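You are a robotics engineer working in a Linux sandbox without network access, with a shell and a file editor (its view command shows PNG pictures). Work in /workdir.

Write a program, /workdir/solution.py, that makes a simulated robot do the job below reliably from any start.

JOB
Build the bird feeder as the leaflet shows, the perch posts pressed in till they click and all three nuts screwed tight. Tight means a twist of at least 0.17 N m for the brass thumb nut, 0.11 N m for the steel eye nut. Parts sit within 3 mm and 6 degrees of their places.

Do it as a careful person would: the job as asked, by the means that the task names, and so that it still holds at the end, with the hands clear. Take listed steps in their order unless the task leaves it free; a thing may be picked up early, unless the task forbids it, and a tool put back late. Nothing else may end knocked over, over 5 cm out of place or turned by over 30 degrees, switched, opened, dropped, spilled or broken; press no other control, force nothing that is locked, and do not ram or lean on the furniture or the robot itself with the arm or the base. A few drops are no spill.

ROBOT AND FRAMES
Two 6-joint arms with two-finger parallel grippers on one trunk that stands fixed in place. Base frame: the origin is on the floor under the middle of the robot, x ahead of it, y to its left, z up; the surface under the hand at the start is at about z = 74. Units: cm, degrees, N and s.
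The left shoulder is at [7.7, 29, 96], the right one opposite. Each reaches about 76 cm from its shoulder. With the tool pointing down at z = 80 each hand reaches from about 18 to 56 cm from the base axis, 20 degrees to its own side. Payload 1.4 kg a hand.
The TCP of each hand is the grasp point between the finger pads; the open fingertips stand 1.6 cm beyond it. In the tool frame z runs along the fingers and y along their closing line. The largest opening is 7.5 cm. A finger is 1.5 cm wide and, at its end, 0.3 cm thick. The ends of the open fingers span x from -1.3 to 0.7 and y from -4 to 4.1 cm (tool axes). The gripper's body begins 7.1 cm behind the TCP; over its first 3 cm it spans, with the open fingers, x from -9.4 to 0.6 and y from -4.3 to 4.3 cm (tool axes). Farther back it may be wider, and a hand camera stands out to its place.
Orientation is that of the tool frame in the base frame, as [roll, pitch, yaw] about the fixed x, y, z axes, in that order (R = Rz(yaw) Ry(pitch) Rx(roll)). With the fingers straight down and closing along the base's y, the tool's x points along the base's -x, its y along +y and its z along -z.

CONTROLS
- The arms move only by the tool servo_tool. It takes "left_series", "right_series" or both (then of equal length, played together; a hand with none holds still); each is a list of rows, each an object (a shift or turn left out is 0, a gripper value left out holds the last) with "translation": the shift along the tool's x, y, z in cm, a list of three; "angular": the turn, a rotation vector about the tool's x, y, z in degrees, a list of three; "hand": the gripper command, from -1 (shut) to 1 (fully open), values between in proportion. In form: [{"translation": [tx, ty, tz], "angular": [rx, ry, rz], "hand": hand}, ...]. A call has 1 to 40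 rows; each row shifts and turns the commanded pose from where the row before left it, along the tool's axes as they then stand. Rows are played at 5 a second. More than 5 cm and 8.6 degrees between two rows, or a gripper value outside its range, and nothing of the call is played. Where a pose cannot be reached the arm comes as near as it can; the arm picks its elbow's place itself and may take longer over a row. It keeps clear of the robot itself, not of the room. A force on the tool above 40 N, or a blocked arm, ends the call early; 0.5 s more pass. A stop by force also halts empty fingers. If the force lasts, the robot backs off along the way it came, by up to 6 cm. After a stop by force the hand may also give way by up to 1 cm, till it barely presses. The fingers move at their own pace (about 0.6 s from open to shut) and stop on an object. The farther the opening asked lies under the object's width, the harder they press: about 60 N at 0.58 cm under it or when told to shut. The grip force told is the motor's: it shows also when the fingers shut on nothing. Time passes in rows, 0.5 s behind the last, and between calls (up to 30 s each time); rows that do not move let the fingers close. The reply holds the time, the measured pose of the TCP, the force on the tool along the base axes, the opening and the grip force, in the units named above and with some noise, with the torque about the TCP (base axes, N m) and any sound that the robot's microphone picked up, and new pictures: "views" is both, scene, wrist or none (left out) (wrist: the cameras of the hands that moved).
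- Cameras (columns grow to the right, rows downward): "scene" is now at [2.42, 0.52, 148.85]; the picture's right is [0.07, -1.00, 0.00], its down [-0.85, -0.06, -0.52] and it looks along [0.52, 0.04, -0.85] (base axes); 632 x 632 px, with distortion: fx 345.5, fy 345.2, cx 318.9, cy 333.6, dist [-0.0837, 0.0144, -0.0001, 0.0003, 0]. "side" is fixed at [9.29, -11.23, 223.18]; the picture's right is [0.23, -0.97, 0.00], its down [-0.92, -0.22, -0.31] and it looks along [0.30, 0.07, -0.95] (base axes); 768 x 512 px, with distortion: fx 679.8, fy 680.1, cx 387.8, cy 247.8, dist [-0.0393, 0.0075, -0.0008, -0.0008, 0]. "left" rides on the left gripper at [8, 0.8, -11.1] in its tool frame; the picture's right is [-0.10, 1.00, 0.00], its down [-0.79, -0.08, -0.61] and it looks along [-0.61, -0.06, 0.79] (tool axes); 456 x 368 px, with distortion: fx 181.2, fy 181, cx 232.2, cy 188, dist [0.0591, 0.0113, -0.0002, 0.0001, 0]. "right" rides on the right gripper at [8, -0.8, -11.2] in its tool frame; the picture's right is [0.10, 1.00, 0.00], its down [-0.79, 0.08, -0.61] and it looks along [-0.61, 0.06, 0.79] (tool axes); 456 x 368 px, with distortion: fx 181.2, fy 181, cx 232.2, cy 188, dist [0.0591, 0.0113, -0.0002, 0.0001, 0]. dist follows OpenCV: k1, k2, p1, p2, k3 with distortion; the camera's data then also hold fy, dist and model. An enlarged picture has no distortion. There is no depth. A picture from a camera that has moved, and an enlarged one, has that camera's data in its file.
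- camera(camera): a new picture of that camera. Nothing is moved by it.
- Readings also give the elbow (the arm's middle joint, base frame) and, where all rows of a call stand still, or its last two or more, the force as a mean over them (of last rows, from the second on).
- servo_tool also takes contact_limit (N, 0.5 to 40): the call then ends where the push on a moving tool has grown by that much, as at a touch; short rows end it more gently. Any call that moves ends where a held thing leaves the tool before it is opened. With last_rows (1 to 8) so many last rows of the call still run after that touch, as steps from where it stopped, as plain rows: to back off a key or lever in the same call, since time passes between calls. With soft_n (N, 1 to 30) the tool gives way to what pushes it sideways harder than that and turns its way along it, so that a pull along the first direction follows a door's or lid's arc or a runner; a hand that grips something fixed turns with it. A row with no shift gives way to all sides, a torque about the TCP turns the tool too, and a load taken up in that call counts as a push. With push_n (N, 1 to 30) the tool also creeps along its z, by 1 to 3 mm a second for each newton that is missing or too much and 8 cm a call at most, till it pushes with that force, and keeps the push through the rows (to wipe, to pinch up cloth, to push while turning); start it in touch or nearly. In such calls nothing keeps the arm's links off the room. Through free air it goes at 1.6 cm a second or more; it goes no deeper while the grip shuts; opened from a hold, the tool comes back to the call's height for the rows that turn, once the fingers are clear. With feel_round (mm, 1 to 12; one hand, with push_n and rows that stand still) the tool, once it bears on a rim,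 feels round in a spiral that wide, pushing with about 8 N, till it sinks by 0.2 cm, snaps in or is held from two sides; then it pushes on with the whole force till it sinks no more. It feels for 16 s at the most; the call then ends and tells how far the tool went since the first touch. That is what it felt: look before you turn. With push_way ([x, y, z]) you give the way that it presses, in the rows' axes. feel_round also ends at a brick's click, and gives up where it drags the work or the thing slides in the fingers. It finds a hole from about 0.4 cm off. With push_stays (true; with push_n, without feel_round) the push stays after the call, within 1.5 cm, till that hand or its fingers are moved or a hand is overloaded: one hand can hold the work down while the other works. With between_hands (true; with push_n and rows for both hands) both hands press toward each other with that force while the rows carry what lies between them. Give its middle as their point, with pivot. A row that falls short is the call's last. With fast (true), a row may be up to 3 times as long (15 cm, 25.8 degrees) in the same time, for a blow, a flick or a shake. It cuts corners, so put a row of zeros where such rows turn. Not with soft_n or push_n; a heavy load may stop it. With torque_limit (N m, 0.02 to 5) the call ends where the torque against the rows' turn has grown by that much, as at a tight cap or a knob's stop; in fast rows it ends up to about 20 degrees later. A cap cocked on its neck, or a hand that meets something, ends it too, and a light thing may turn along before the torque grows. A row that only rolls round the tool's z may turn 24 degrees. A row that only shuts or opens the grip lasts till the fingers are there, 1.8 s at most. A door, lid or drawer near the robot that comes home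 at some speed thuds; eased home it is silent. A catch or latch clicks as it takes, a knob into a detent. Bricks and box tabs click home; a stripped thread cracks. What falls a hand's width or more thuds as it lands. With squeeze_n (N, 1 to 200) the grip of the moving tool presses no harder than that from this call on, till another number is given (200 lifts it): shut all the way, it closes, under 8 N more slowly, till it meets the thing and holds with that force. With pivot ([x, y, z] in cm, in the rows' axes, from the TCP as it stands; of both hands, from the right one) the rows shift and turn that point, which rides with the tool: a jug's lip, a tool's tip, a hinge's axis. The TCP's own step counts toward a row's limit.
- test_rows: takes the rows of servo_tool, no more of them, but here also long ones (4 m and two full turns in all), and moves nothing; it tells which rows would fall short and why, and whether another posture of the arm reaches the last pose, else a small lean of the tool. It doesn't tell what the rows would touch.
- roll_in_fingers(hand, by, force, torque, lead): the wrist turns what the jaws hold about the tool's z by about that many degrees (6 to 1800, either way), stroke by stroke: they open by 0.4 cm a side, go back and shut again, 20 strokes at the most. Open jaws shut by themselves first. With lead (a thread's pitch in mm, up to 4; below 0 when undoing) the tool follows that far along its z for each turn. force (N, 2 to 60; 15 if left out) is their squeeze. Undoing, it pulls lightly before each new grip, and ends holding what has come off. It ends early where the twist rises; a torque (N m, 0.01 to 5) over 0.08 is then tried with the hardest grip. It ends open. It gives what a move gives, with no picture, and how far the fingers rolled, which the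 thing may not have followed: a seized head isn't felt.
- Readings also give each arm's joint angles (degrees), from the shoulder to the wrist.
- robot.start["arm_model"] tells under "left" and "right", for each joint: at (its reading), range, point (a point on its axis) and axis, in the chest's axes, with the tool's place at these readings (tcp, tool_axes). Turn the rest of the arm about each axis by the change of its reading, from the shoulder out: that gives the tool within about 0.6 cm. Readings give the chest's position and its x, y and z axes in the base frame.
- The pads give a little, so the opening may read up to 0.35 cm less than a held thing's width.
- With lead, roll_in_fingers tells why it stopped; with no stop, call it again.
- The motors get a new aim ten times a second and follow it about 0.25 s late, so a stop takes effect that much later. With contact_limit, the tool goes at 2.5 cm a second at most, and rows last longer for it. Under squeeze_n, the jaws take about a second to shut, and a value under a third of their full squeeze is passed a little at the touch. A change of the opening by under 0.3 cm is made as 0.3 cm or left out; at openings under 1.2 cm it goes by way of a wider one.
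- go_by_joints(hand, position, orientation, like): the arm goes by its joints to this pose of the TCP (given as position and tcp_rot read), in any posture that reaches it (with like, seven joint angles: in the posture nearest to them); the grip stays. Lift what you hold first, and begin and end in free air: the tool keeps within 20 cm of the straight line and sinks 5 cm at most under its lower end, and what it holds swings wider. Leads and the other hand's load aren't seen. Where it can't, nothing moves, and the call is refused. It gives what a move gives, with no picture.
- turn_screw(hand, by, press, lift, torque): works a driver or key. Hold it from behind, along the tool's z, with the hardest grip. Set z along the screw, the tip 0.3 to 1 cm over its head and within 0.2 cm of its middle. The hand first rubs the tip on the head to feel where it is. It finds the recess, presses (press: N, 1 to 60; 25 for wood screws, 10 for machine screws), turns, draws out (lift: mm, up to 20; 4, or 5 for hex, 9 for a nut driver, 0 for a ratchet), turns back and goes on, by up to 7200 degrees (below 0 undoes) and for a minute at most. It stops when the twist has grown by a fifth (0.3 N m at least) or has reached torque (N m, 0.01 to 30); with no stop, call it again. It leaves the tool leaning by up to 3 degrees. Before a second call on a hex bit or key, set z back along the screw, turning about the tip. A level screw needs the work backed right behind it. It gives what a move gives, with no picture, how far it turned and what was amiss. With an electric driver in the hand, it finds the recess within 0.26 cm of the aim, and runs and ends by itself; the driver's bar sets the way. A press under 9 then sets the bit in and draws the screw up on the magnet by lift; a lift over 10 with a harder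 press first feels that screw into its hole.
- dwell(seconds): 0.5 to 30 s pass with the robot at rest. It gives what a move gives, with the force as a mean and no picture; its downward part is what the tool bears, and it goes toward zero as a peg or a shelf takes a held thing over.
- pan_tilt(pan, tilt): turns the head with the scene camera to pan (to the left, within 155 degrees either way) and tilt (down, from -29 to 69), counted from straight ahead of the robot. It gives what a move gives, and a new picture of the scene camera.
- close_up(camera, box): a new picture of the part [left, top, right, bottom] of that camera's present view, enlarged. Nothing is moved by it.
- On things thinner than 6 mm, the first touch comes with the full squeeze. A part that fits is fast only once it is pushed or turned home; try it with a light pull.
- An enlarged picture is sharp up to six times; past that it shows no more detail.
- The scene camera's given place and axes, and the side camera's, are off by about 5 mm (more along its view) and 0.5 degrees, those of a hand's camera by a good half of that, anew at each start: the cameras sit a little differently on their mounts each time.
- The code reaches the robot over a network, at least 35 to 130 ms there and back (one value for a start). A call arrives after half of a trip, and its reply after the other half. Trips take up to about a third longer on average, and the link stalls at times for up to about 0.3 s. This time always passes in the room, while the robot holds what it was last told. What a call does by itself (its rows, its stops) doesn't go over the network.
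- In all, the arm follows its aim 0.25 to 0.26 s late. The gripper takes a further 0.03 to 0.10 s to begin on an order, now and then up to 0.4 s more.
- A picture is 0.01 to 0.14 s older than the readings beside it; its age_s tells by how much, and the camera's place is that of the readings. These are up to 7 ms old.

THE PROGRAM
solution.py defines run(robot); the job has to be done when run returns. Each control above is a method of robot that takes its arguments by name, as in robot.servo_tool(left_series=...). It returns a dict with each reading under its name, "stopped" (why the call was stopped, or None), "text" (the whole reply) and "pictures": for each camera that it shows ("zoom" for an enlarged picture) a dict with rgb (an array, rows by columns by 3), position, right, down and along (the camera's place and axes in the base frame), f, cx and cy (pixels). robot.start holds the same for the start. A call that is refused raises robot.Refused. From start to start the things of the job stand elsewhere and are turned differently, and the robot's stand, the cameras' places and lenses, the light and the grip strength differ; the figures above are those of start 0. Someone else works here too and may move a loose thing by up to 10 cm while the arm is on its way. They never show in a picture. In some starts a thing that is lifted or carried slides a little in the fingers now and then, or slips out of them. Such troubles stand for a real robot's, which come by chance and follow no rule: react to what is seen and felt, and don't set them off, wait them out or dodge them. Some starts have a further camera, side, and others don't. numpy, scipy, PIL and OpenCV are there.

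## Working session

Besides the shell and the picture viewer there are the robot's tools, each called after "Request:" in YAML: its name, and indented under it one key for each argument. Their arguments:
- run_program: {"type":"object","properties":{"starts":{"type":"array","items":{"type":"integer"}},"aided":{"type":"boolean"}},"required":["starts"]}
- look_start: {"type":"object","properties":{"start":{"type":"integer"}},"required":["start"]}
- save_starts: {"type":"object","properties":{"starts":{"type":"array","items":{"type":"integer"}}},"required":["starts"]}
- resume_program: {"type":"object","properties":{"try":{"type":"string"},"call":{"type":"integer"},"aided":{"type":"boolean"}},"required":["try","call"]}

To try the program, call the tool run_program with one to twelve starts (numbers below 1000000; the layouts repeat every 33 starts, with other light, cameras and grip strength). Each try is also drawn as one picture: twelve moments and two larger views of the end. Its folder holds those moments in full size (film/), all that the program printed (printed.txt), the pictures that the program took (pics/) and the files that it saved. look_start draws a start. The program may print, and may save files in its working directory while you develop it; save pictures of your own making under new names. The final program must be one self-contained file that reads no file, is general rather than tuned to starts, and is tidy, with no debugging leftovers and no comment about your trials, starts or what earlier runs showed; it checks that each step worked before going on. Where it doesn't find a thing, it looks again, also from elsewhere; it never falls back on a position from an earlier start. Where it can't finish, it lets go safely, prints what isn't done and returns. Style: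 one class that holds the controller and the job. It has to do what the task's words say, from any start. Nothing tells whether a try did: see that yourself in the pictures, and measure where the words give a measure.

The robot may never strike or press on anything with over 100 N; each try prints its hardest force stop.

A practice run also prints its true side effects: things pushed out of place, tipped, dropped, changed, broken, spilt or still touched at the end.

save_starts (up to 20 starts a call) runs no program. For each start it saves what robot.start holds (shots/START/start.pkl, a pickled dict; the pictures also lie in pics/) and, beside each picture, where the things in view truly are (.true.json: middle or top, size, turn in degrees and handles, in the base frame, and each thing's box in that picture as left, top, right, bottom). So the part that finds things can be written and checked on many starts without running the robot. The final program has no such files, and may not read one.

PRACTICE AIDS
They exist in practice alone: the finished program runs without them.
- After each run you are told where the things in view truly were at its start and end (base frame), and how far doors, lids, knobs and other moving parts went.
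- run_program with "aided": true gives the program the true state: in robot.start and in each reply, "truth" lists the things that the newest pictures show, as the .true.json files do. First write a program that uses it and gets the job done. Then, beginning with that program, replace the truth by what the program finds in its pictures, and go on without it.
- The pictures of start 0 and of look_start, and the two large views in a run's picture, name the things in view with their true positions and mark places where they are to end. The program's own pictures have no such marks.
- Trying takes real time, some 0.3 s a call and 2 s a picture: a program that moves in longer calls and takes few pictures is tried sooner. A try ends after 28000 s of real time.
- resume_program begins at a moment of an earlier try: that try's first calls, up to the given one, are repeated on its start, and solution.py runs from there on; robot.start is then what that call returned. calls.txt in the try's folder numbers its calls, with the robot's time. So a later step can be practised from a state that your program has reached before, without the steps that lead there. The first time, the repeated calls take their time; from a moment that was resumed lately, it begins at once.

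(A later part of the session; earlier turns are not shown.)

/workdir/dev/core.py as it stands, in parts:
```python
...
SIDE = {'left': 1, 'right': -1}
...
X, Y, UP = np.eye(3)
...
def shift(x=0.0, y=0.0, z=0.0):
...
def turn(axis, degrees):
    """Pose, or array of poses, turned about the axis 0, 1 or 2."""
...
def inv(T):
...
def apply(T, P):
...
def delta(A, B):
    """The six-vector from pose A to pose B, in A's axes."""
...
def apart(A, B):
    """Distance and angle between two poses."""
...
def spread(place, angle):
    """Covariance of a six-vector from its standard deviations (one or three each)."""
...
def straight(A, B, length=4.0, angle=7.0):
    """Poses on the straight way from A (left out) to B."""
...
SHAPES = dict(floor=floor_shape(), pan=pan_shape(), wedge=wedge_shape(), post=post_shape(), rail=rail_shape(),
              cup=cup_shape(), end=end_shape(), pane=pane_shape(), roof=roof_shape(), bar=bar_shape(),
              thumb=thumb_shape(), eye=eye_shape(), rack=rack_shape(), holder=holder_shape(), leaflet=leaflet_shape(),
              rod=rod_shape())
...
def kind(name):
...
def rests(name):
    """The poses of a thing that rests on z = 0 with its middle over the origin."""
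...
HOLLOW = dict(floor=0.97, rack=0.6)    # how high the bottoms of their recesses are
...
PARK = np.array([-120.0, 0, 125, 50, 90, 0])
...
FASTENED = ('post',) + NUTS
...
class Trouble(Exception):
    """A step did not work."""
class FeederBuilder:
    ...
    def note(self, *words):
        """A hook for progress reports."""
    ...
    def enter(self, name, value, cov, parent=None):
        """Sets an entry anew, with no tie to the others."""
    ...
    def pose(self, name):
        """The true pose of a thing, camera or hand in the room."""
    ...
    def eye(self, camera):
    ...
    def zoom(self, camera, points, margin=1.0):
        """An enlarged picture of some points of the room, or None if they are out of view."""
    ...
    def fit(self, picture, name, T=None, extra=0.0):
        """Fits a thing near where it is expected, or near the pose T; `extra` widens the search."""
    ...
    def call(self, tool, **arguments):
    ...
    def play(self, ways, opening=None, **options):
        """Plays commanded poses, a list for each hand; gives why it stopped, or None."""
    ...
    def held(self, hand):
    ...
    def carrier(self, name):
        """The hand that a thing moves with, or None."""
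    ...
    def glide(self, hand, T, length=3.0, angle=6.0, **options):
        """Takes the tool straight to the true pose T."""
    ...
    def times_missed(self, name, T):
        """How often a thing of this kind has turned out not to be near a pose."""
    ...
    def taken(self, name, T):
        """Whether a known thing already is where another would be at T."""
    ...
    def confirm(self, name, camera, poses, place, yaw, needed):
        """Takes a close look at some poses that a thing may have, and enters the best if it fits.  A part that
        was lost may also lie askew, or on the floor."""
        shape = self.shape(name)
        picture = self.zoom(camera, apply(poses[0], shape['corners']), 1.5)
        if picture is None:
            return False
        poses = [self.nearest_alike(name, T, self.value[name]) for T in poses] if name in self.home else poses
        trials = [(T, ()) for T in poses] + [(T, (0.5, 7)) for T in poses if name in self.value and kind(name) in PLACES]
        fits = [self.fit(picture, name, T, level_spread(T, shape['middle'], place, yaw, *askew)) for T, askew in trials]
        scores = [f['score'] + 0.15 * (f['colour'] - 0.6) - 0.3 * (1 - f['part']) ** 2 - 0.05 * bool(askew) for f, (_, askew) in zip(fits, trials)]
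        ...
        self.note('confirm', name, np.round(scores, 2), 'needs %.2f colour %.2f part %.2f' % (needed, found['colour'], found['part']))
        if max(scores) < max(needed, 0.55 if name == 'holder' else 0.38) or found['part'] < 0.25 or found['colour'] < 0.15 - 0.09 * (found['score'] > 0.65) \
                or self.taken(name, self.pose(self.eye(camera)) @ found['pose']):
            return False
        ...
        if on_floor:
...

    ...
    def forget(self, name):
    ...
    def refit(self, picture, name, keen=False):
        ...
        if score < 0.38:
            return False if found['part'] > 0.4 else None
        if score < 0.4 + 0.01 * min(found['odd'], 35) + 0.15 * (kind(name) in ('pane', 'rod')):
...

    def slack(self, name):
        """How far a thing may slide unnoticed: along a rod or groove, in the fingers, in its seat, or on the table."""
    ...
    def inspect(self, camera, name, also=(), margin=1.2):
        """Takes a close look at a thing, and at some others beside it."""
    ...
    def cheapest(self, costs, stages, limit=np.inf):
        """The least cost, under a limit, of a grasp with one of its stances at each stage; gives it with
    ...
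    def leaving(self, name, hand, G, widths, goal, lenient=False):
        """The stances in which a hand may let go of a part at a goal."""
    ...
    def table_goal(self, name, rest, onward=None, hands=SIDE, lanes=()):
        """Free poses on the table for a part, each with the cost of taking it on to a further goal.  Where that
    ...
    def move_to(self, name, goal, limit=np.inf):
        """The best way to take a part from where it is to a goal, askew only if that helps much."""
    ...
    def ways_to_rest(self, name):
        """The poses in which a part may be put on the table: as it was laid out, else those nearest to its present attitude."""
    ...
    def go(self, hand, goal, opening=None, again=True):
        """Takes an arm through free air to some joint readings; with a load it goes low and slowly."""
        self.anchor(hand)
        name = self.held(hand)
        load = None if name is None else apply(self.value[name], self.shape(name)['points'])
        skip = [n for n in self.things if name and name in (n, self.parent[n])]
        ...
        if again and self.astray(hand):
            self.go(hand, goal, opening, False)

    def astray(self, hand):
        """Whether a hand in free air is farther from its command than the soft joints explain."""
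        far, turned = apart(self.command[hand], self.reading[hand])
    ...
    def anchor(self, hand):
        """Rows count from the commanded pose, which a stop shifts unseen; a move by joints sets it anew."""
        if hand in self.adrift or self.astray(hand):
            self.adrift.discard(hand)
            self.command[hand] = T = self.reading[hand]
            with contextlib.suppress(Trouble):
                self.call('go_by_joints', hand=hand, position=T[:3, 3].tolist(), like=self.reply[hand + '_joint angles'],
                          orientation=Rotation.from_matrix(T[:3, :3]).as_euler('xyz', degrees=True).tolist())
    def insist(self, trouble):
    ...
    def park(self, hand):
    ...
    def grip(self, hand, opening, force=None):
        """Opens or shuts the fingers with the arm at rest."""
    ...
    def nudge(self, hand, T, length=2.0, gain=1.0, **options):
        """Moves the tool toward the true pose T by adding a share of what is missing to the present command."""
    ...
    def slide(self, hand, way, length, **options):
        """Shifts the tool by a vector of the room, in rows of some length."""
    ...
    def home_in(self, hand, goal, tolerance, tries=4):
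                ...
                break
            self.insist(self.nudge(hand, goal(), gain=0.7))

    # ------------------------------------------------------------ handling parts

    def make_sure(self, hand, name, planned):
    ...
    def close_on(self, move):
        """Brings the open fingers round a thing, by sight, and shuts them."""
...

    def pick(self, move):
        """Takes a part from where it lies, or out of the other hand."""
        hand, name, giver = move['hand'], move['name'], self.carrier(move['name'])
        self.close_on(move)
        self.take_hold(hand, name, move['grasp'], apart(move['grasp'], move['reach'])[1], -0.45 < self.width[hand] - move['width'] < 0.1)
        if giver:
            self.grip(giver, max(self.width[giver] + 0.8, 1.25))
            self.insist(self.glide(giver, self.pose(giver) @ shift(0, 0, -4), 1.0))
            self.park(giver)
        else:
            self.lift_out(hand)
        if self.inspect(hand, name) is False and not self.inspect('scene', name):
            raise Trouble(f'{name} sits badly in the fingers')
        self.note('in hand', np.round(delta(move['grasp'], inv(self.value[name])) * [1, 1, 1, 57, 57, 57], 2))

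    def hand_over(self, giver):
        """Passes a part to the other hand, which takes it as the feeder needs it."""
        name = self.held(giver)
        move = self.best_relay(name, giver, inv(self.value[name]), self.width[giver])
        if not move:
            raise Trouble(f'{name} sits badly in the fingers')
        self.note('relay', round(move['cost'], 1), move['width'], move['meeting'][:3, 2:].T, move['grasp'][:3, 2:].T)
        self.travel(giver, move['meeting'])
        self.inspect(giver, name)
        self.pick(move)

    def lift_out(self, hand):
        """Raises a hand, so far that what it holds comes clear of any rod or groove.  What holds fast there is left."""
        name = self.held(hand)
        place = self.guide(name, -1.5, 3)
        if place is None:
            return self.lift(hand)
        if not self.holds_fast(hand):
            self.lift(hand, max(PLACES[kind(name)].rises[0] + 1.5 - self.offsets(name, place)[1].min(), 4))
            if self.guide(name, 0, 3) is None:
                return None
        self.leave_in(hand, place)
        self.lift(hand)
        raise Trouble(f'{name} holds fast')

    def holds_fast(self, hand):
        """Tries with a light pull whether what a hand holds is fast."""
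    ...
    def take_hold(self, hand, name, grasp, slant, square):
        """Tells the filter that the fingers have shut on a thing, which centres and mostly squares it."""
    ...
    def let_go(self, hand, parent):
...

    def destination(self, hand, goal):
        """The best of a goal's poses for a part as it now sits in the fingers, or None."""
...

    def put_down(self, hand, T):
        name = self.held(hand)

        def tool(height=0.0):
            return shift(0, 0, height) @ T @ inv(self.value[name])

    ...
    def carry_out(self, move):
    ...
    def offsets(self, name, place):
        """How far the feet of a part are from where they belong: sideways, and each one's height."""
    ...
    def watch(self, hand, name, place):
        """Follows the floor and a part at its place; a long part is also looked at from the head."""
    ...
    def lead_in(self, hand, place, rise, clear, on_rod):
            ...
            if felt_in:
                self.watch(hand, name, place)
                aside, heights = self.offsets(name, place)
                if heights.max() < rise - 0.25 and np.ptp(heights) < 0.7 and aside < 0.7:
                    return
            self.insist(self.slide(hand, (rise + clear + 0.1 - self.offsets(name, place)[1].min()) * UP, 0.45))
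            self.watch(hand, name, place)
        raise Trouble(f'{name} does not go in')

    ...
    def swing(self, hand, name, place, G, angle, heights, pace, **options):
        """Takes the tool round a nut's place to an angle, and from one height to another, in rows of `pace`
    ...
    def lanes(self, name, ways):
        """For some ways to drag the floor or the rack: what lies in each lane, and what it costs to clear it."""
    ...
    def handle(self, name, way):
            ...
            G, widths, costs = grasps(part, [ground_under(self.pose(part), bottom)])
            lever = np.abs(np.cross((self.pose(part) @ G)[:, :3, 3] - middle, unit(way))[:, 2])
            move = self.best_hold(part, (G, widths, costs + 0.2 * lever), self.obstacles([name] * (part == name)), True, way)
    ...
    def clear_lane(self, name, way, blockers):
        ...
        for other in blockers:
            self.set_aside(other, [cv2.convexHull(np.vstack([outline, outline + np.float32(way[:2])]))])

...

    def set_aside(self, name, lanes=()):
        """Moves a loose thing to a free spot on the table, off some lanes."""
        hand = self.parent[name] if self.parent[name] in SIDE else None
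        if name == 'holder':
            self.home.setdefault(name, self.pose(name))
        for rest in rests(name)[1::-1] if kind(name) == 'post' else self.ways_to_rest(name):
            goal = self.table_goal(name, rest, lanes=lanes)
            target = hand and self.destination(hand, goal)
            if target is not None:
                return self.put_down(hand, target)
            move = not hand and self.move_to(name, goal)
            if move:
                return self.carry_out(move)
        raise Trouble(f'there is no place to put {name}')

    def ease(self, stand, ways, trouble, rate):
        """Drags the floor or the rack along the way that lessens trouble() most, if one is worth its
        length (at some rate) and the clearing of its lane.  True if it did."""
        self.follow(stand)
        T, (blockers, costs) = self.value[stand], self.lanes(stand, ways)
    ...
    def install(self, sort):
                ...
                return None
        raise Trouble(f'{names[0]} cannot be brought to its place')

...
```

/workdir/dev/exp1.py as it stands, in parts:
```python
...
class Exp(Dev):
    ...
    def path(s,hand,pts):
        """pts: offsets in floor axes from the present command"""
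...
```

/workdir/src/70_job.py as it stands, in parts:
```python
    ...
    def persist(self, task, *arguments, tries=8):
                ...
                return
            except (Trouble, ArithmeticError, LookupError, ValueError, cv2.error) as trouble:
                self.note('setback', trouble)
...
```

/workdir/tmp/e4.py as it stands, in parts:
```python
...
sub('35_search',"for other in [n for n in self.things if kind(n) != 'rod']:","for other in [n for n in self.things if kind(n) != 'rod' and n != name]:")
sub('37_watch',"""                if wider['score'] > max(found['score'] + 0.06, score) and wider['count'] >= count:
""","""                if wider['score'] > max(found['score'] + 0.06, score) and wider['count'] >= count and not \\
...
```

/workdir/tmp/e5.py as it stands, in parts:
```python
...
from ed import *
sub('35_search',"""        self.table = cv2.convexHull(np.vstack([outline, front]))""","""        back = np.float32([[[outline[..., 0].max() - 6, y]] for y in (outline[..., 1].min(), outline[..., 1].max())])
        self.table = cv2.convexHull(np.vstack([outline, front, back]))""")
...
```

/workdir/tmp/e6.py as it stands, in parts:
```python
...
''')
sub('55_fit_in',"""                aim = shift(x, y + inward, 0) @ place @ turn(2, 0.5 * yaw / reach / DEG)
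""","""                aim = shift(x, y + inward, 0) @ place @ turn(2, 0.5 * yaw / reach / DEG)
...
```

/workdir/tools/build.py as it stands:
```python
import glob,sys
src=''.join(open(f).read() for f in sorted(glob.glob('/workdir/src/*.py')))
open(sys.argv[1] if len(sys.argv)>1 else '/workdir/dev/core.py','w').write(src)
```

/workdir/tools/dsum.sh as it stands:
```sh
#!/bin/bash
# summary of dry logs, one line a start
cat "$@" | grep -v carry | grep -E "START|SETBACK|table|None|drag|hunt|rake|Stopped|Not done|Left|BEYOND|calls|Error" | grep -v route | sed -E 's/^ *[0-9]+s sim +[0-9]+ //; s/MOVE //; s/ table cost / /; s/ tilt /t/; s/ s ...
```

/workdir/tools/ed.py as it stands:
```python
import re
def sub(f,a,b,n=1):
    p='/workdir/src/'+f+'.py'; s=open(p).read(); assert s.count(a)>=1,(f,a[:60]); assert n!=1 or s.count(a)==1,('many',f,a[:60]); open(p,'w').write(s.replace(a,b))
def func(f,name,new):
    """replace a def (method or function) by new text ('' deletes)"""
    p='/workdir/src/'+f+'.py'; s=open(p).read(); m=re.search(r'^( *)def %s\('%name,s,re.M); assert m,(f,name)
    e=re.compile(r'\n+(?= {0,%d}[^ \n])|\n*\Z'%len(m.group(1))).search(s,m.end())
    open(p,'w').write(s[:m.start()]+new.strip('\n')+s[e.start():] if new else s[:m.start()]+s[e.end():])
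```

```bash
cd /workdir && cat > tmp/e1.py <<'E'
import sys; sys.path.insert(0,'tools')
from ed import *
# A anchoring
sub('50_move','''        self.anchor(hand)
        name = self.held(hand)
        load =''','''        if hand in self.adrift or self.astray(hand):
            self.adrift.discard(hand)
            self.anchor(hand, self.reading[hand])
        name = self.held(hand)
        load =''')
sub('50_move','''            self.go(hand, goal, opening, False)
''','''            self.go(hand, goal, opening, False)
        elif not name and goal is not PARK:
            self.anchor(hand, self.command[hand])
''')
func('50_move','anchor','''    def anchor(self, hand, T):
        """Rows count from the commanded pose, which creeps with many rows and jumps at a stop; a move by joints sets it anew."""
        self.command[hand] = T
        with contextlib.suppress(Trouble):
            self.call('go_by_joints', hand=hand, position=T[:3, 3].tolist(), like=self.reply[hand + '_joint angles'],
                      orientation=Rotation.from_matrix(T[:3, :3]).as_euler('xyz', degrees=True).tolist())
''')
# F
sub('50_move','''            self.insist(self.nudge(hand, goal(), gain=0.7))
''','''            self.insist(self.nudge(hand, goal(), gain=0.7))
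            if self.astray(hand) and np.linalg.norm(self.reply[hand + '_force']) > 12:
                raise Trouble(f'the {hand} hand bears on something')
''')
# C, D
func('50_move','pick','''    def pick(self, move):
        """Takes a part from where it lies, or out of the other hand."""
        hand, name, giver = move['hand'], move['name'], self.carrier(move['name'])
        self.close_on(move)
        start, racked = self.command[hand], self.parent[name] == 'rack'
        self.take_hold(hand, name, move['grasp'], apart(move['grasp'], move['reach'])[1], -0.45 < self.width[hand] - move['width'] < 0.1)
        if giver:
            self.grip(giver, max(self.width[giver] + 0.8, 1.25))
            self.insist(self.glide(giver, self.pose(giver) @ shift(0, 0, -4), 1.0))
            self.park(giver)
        else:
            self.lift_out(hand)
        if racked and self.rack_hangs_on(hand):
            self.play({hand: straight(self.command[hand], start, 0.7)})
            self.let_go(hand, 'rack')
            raise Trouble(f'{name} is wedged in the rack')
        if kind(name) == 'thumb':
            self.check_hub(hand, name)
        if self.inspect(hand, name) is False and not self.inspect('scene', name):
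            raise Trouble(f'{name} sits badly in the fingers')
        self.note('in hand', np.round(delta(move['grasp'], inv(self.value[name])) * [1, 1, 1, 57, 57, 57], 2))

    def rack_hangs_on(self, hand):
        """Whether the rack has been raised along with a part."""
        if self.reply[hand + '_force'][2] > -2.0:
            return False
        found = self.fit(self.zoom('scene', apply(self.pose('rack'), SHAPES['rack']['corners']), 3), 'rack', extra=self.slack('rack'))
        self.note('rack', found['score'], found['count'], found['moved'])
        return found['score'] < 0.45 or found['moved'] > 1.3 if found['count'] > 50 else self.reply[hand + '_force'][2] < -3.3

    def check_hub(self, hand, name):
        """Tells from close by which way up a thumb nut is."""
        picture = self.zoom(hand, apply(self.pose(name), SHAPES['thumb']['corners']), 1.2)
        flip = shift(0, 0, 0.93) @ turn(0, 180) @ shift(0, 0, -0.93)
        as_taken, flipped = (self.fit(picture, name, T, spread(0.1, 1.5))['score'] for T in (self.pose(name), self.pose(name) @ flip))
        self.note('hub', as_taken, flipped)
        if flipped > max(as_taken + 0.09, 0.62):
            self.enter(name, self.value[name] @ flip, spread(0.15, 2), hand)
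''')
# E
sub('37_watch',"return False if found['part'] > 0.4 else None","return False if found['part'] > 0.4 or (name in HOLLOW and found['count'] > 120) else None")
# G
sub('60_room','''            lever = np.abs(''','''            for other in [n for n in self.seat if kind(n) != 'rod'] if part == 'floor' else ():    # its recess may be filled
                costs[np.linalg.norm(G[:, :2, 3] - self.seat[other][:2, 3], axis=1) < 5.5] = np.inf
            lever = np.abs(''')
# H
func('50_move','destination','''    def destination(self, hand, goal, heights=(0.35, 0.1)):
        """The best of a goal's poses for a part as it now sits in the fingers, with room for the hand some way above; or None."""
        name = self.held(hand)
        for height, lenient in [(heights[0], False)] + [(height, True) for height in heights]:
            higher = dict(goal, poses=shift(0, 0, height) @ goal['poses'])
            found = self.cheapest(np.zeros(1), [self.leaving(name, hand, inv(self.value[name])[None], np.array([self.width[hand]]), higher, lenient)])
            if found:
                return goal['poses'][found[2][0]]
        return None
''')
sub('50_move','''    def put_down(self, hand, T):
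        name = self.held(hand)

        def tool(height=0.0):
            return shift(0, 0, height) @ T''','''    def put_down(self, hand, T, gap=0.0):
        """Sets a part on the table; where the hand cannot get so low, it leaves a gap under the part."""
        name = self.held(hand)

        def tool(height=0.0):
            return shift(0, 0, gap + height) @ T''')
func('60_room','set_aside','''    def set_aside(self, name, lanes=()):
        """Moves a loose thing to a free spot on the table, off some lanes."""
        hand, goals = self.parent[name] if self.parent[name] in SIDE else None, []
        if name == 'holder':
            self.home.setdefault(name, self.pose(name))
        for rest in rests(name)[1::-1] if kind(name) == 'post' else self.ways_to_rest(name):
            goals.append(self.table_goal(name, rest, lanes=lanes))
            target = hand and self.destination(hand, goals[-1])
            if target is not None:
                return self.put_down(hand, target)
            move = not hand and self.move_to(name, goals[-1])
            if move:
                return self.carry_out(move)
        for gap, goal in itertools.product((0.5, 1, 1.5, 2.2), goals) if hand else ():
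            target = self.destination(hand, goal, [gap + 0.2])
            if target is not None:
                return self.put_down(hand, target, gap)
        raise Trouble(f'there is no place to put {name}')
''')
# B
sub('55_fit_in','''            self.watch(hand, name, place)
            G = inv(self.value[name])
            self.swing(hand, name, place, G, -half, (rise - 0.4, rise - 0.45), 8, torque_limit=0.15)
            self.watch(hand, name, place)
            aside, (height,) = self.offsets(name, place)
            if (aside < 0.25 and height < rise - 0.2) or self.holds_fast(hand):
''','''            for _ in range(3):    # the height is better felt than seen
                if self.reply[hand + '_force'][2] < 1.5:
                    self.insist(self.slide(hand, -0.16 * UP, 0.08))
            self.watch(hand, name, place)
            G, low = inv(self.value[name]), min(self.offsets(name, place)[1][0] - 0.1, rise - 0.4)
            self.swing(hand, name, place, G, -half, (low, low - 0.05), 8, torque_limit=0.15)
            self.watch(hand, name, place)
            aside, (height,) = self.offsets(name, place)
            if (attempt > 2 and half < 90 and aside < 0.25 and height < rise - 0.2) or self.holds_fast(hand):
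''')
# I
sub('35_search','''        if max(scores) < max(needed, 0.55 if name == 'holder' else 0.38) or''','''        needed = max(needed, 0.55 if name == 'holder' else 0.38) + 0.06 * min(self.times_missed(name, T), 2) * (kind(name) in FASTENED)
        if max(scores) < needed or''')
sub('35_search','''                or self.taken(name, self.pose(self.eye(camera)) @ found['pose']):''','''                or self.taken(name, self.pose(self.eye(camera)) @ found['pose']) \\
                or (kind(name) in FASTENED and np.hypot(T[0, 3] - 6, abs(T[1, 3]) - 30) > 80):''')
sub('70_job','''        raise Trouble(f'{names[0]} cannot be brought to its place')''','''        if self.setbacks and names[0] in self.things and self.parent[names[0]] is None:    # it may be a mirage
            self.forget(names[0])
        raise Trouble(f'{names[0]} cannot be brought to its place')''')
E
python3 tmp/e1.py && python3 tools/build.py && cat tools/dry.sh; cat tools/mk.py; grep -n "go_by_joints" dev/*.py | grep -v core.py | cut -c1-200
```

```text
#!/bin/bash
# dry.sh starts... : two processes
export OMP_NUM_THREADS=1 OPENBLAS_NUM_THREADS=1
cd /workdir; python3 tools/build.py
printf "%s\n" "$@" | xargs -P ${P:-2} -I{} sh -c "python3 tmp/dry2.py v $R {} > tmp/dry/{}.txt 2>&1"
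for s in "$@"; do cat tmp/dry/$s.txt; done | tools/dsum.sh
#!/usr/bin/env python3
"""mk.py RUN CALL 'body' -> writes a dev solution.py"""
import sys,subprocess,textwrap
snap='' if sys.argv[1]=='-' else ",'/workdir/runs/%s/snap%04d.pkl'"%(sys.argv[1],int(sys.argv[2]))
open('/workdir/solution.py','w').write('''import sys; sys.path.insert(0,'/workdir/dev')
from rig import *
def run(robot):
    b=boot(robot%s)
    def do(*names):
        for n in names:
            while n not in b.seat:
                m=b.plan(n); print(say(m)); b.carry_out(m); b.snap(n)
    try:
%s
    except Exception: print(traceback.format_exc())
'''%(snap,textwrap.indent(sys.argv[3],' '*8)))
subprocess.run(['python3','/workdir/tools/build.py'],cwd='/workdir')
```

```bash
cd /workdir && sed -i 's/except (Trouble, ArithmeticError, LookupError, ValueError, cv2.error) as trouble/except (Trouble, ArithmeticError, LookupError, TypeError, ValueError, cv2.error) as trouble/' src/70_job.py && grep -n "def \|go_by" tmp/dry2.py | cut -c1-160 | head -40
```

```text
6:def load(st):
11:    def __init__(s,b): s.b=b; s.T={h:links(h,PARK)[-1] for h in SIDE}; s.w={h:7.5 for h in SIDE}; s.t=0; s.n=0; s.turned=0; s.pz=0
12:    def rep(s,stopped=None,text=''):
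17:    def go_by_joints(s,**a): return s.rep()
18:    def servo_tool(s,**a):
35:    def out(s,*w): print('  %4.0fs sim %4.0f'%(time.time()-s.t0,s.robot.t),*w,flush=True)
36:    def note(s,*w):
46:    def inspect(s,c,n,*a,**k): s.pics+=1; return True
47:    def sight(s,*a): s.pics+=1; return True
48:    def look_around(s,h): s.pics+=1
49:    def take_stock(s):
51:    def hunt(s,names):
53:    def install(s,sort):
56:    def route(s,h,a,g,w,o,l,m):
60:    def close_on(s,m): s.ew=m['width']-0.05; FeederBuilder.close_on(s,m)
61:def ldry(n):
67:    if R: b=ldry('last%d'%st); b.__class__=Sim; b.t0=time.time(); b.robot=KR(b); b.robot.T=dict(b.reading); b.call('go_by_joints'); b.command=dict(b.reading)
69:    b.call('go_by_joints'); b.command=dict(b.reading)
```

```bash
cd /workdir && sed -i 's/^    def sight(s,\*a): s.pics+=1; return True/&\n    def check_hub(s,*a): s.pics+=1/' tmp/dry2.py && time W=500 tools/dry.sh 11 12 | tail -12
```

```text
START 11 [44. -1.]: drag floor [-4. -1. 0.] ; post 3 right 3.5 w1.6t0s0; post 2 right 3.2 w1.6t5s0; post 1 right 3.6 w1.6t0s0; post 4 right 11.1 w1.6t50s31; post 4 left 3.3 w1.6t40s0; SETBACK thumb 1 does not find its thread ; calls 599 pics 502;
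START 12 [66. 10.]: drag floor [-13. 0. 0.] ; pan 2 right 2.4 w4.0t15s0; pan 1 left 5.2 w4.0t30s0; drag floor [-10. -3. 0.] ; None; way post 4 20 None; SETBACK post 4 cannot be brought to its place ; None; way post 4 20 None; SETBACK post 4 cannot be brought to its place ; hunt post 4; cup 1 right 2.0 w4.8t50s0; end 1 right 2.9 w1.8t45s0; None; drag rack [-16. 0. 0.] ; thumb 2 right 2.4 w2.5t0s0; SETBACK thumb 2 does not find its thread ; calls 807 pics 635;

real	3m54.410s
user	5m0.547s
sys	0m2.333s
```

```bash
cd /workdir && sed -i 's/^    def check_hub(s,\*a): s.pics+=1/&\n    def holds_fast(s,h): return kind(s.held(h)) in NUTS/' tmp/dry2.py && sed -n 6,9p tmp/dry2.py | cut -c1-400; sed -n 50,54p tmp/dry2.py | cut -c1-300; sed -n 62,76p tmp/dry2.py | cut -c1-300; grep -a "post 4\|post4" tmp/dry/45.txt | head -12 | cut -c1-200
```

```text
def load(st):
    b=FeederBuilder.__new__(FeederBuilder); b.__dict__.update(pickle.load(open(sorted(glob.glob('/workdir/runs/03[1278]_start%d/snap*.pkl'%st))[-1],'rb'))); return b
import traceback
class KR:
    def look_around(s,h): s.pics+=1
    def take_stock(s):
        for h in SIDE: s.park(h)
    def hunt(s,names):
        n=names[0]; t=time.time(); P,bl=s.table_points(); v=s.viewpoints(P); s.out('hunt',n,len(P),bl.sum(),len(v),max(x[2][bl].sum() for x in v),'%.1fs'%(time.time()-t)); s.things.append(n); s.seated(n,s.free_places(n)[0],spread(.1,1)); s.fast.add(n); raise StopIteration
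    def close_on(s,m): s.ew=m['width']-0.05; FeederBuilder.close_on(s,m)
def ldry(n):
    b=FeederBuilder.__new__(FeederBuilder); b.__dict__.update(pickle.load(open('/workdir/tmp/dry/%s.pkl'%n,'rb'))); return b
V=args[0]=='v'
R=args[V]=='r'
for st in map(int,args[V+R:]):
    b=load(st); b.gap=dict(b.width); b.mirages=[]; t_=b.table[:,0]; b.table=cv2.convexHull(np.vstack([t_,np.float32([[t_[:,0].max()-6,t_[:,1].min()],[t_[:,0].max()-6,t_[:,1].max()]])]))
    if R: b=ldry('last%d'%st); b.__class__=Sim; b.t0=time.time(); b.robot=KR(b); b.robot.T=dict(b.reading); b.call('go_by_joints'); b.command=dict(b.reading); b.begin=b.learn_hands=lambda:None; print('START',st,'resumed'); b.build(); continue
    b; b.__class__=Sim; b.t0=time.time(); b.seat={n:b.value[n] for n in b.things if kind(n)=='rod'}; b.robot=KR(b); b.pics=0; b.st=st
    b.call('go_by_joints'); b.command=dict(b.reading)
    print('START',st,np.round(b.pose('floor')[:2,3]))
    b.begin=lambda:None; b.learn_hands=lambda:None
    with contextlib.suppress(KeyboardInterrupt): b.build()
    b.out('calls',b.robot.n,'pics',b.pics)grep: tmp/dry/45.txt: No such file or directory
```

```bash
cd /workdir && python3 tools/mk.py - 0 "b.build()" && cat solution.py
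```

```text
import sys; sys.path.insert(0,'/workdir/dev')
from rig import *
def run(robot):
    b=boot(robot)
    def do(*names):
        for n in names:
            while n not in b.seat:
                m=b.plan(n); print(say(m)); b.carry_out(m); b.snap(n)
    try:
        b.build()
    except Exception: print(traceback.format_exc())
```

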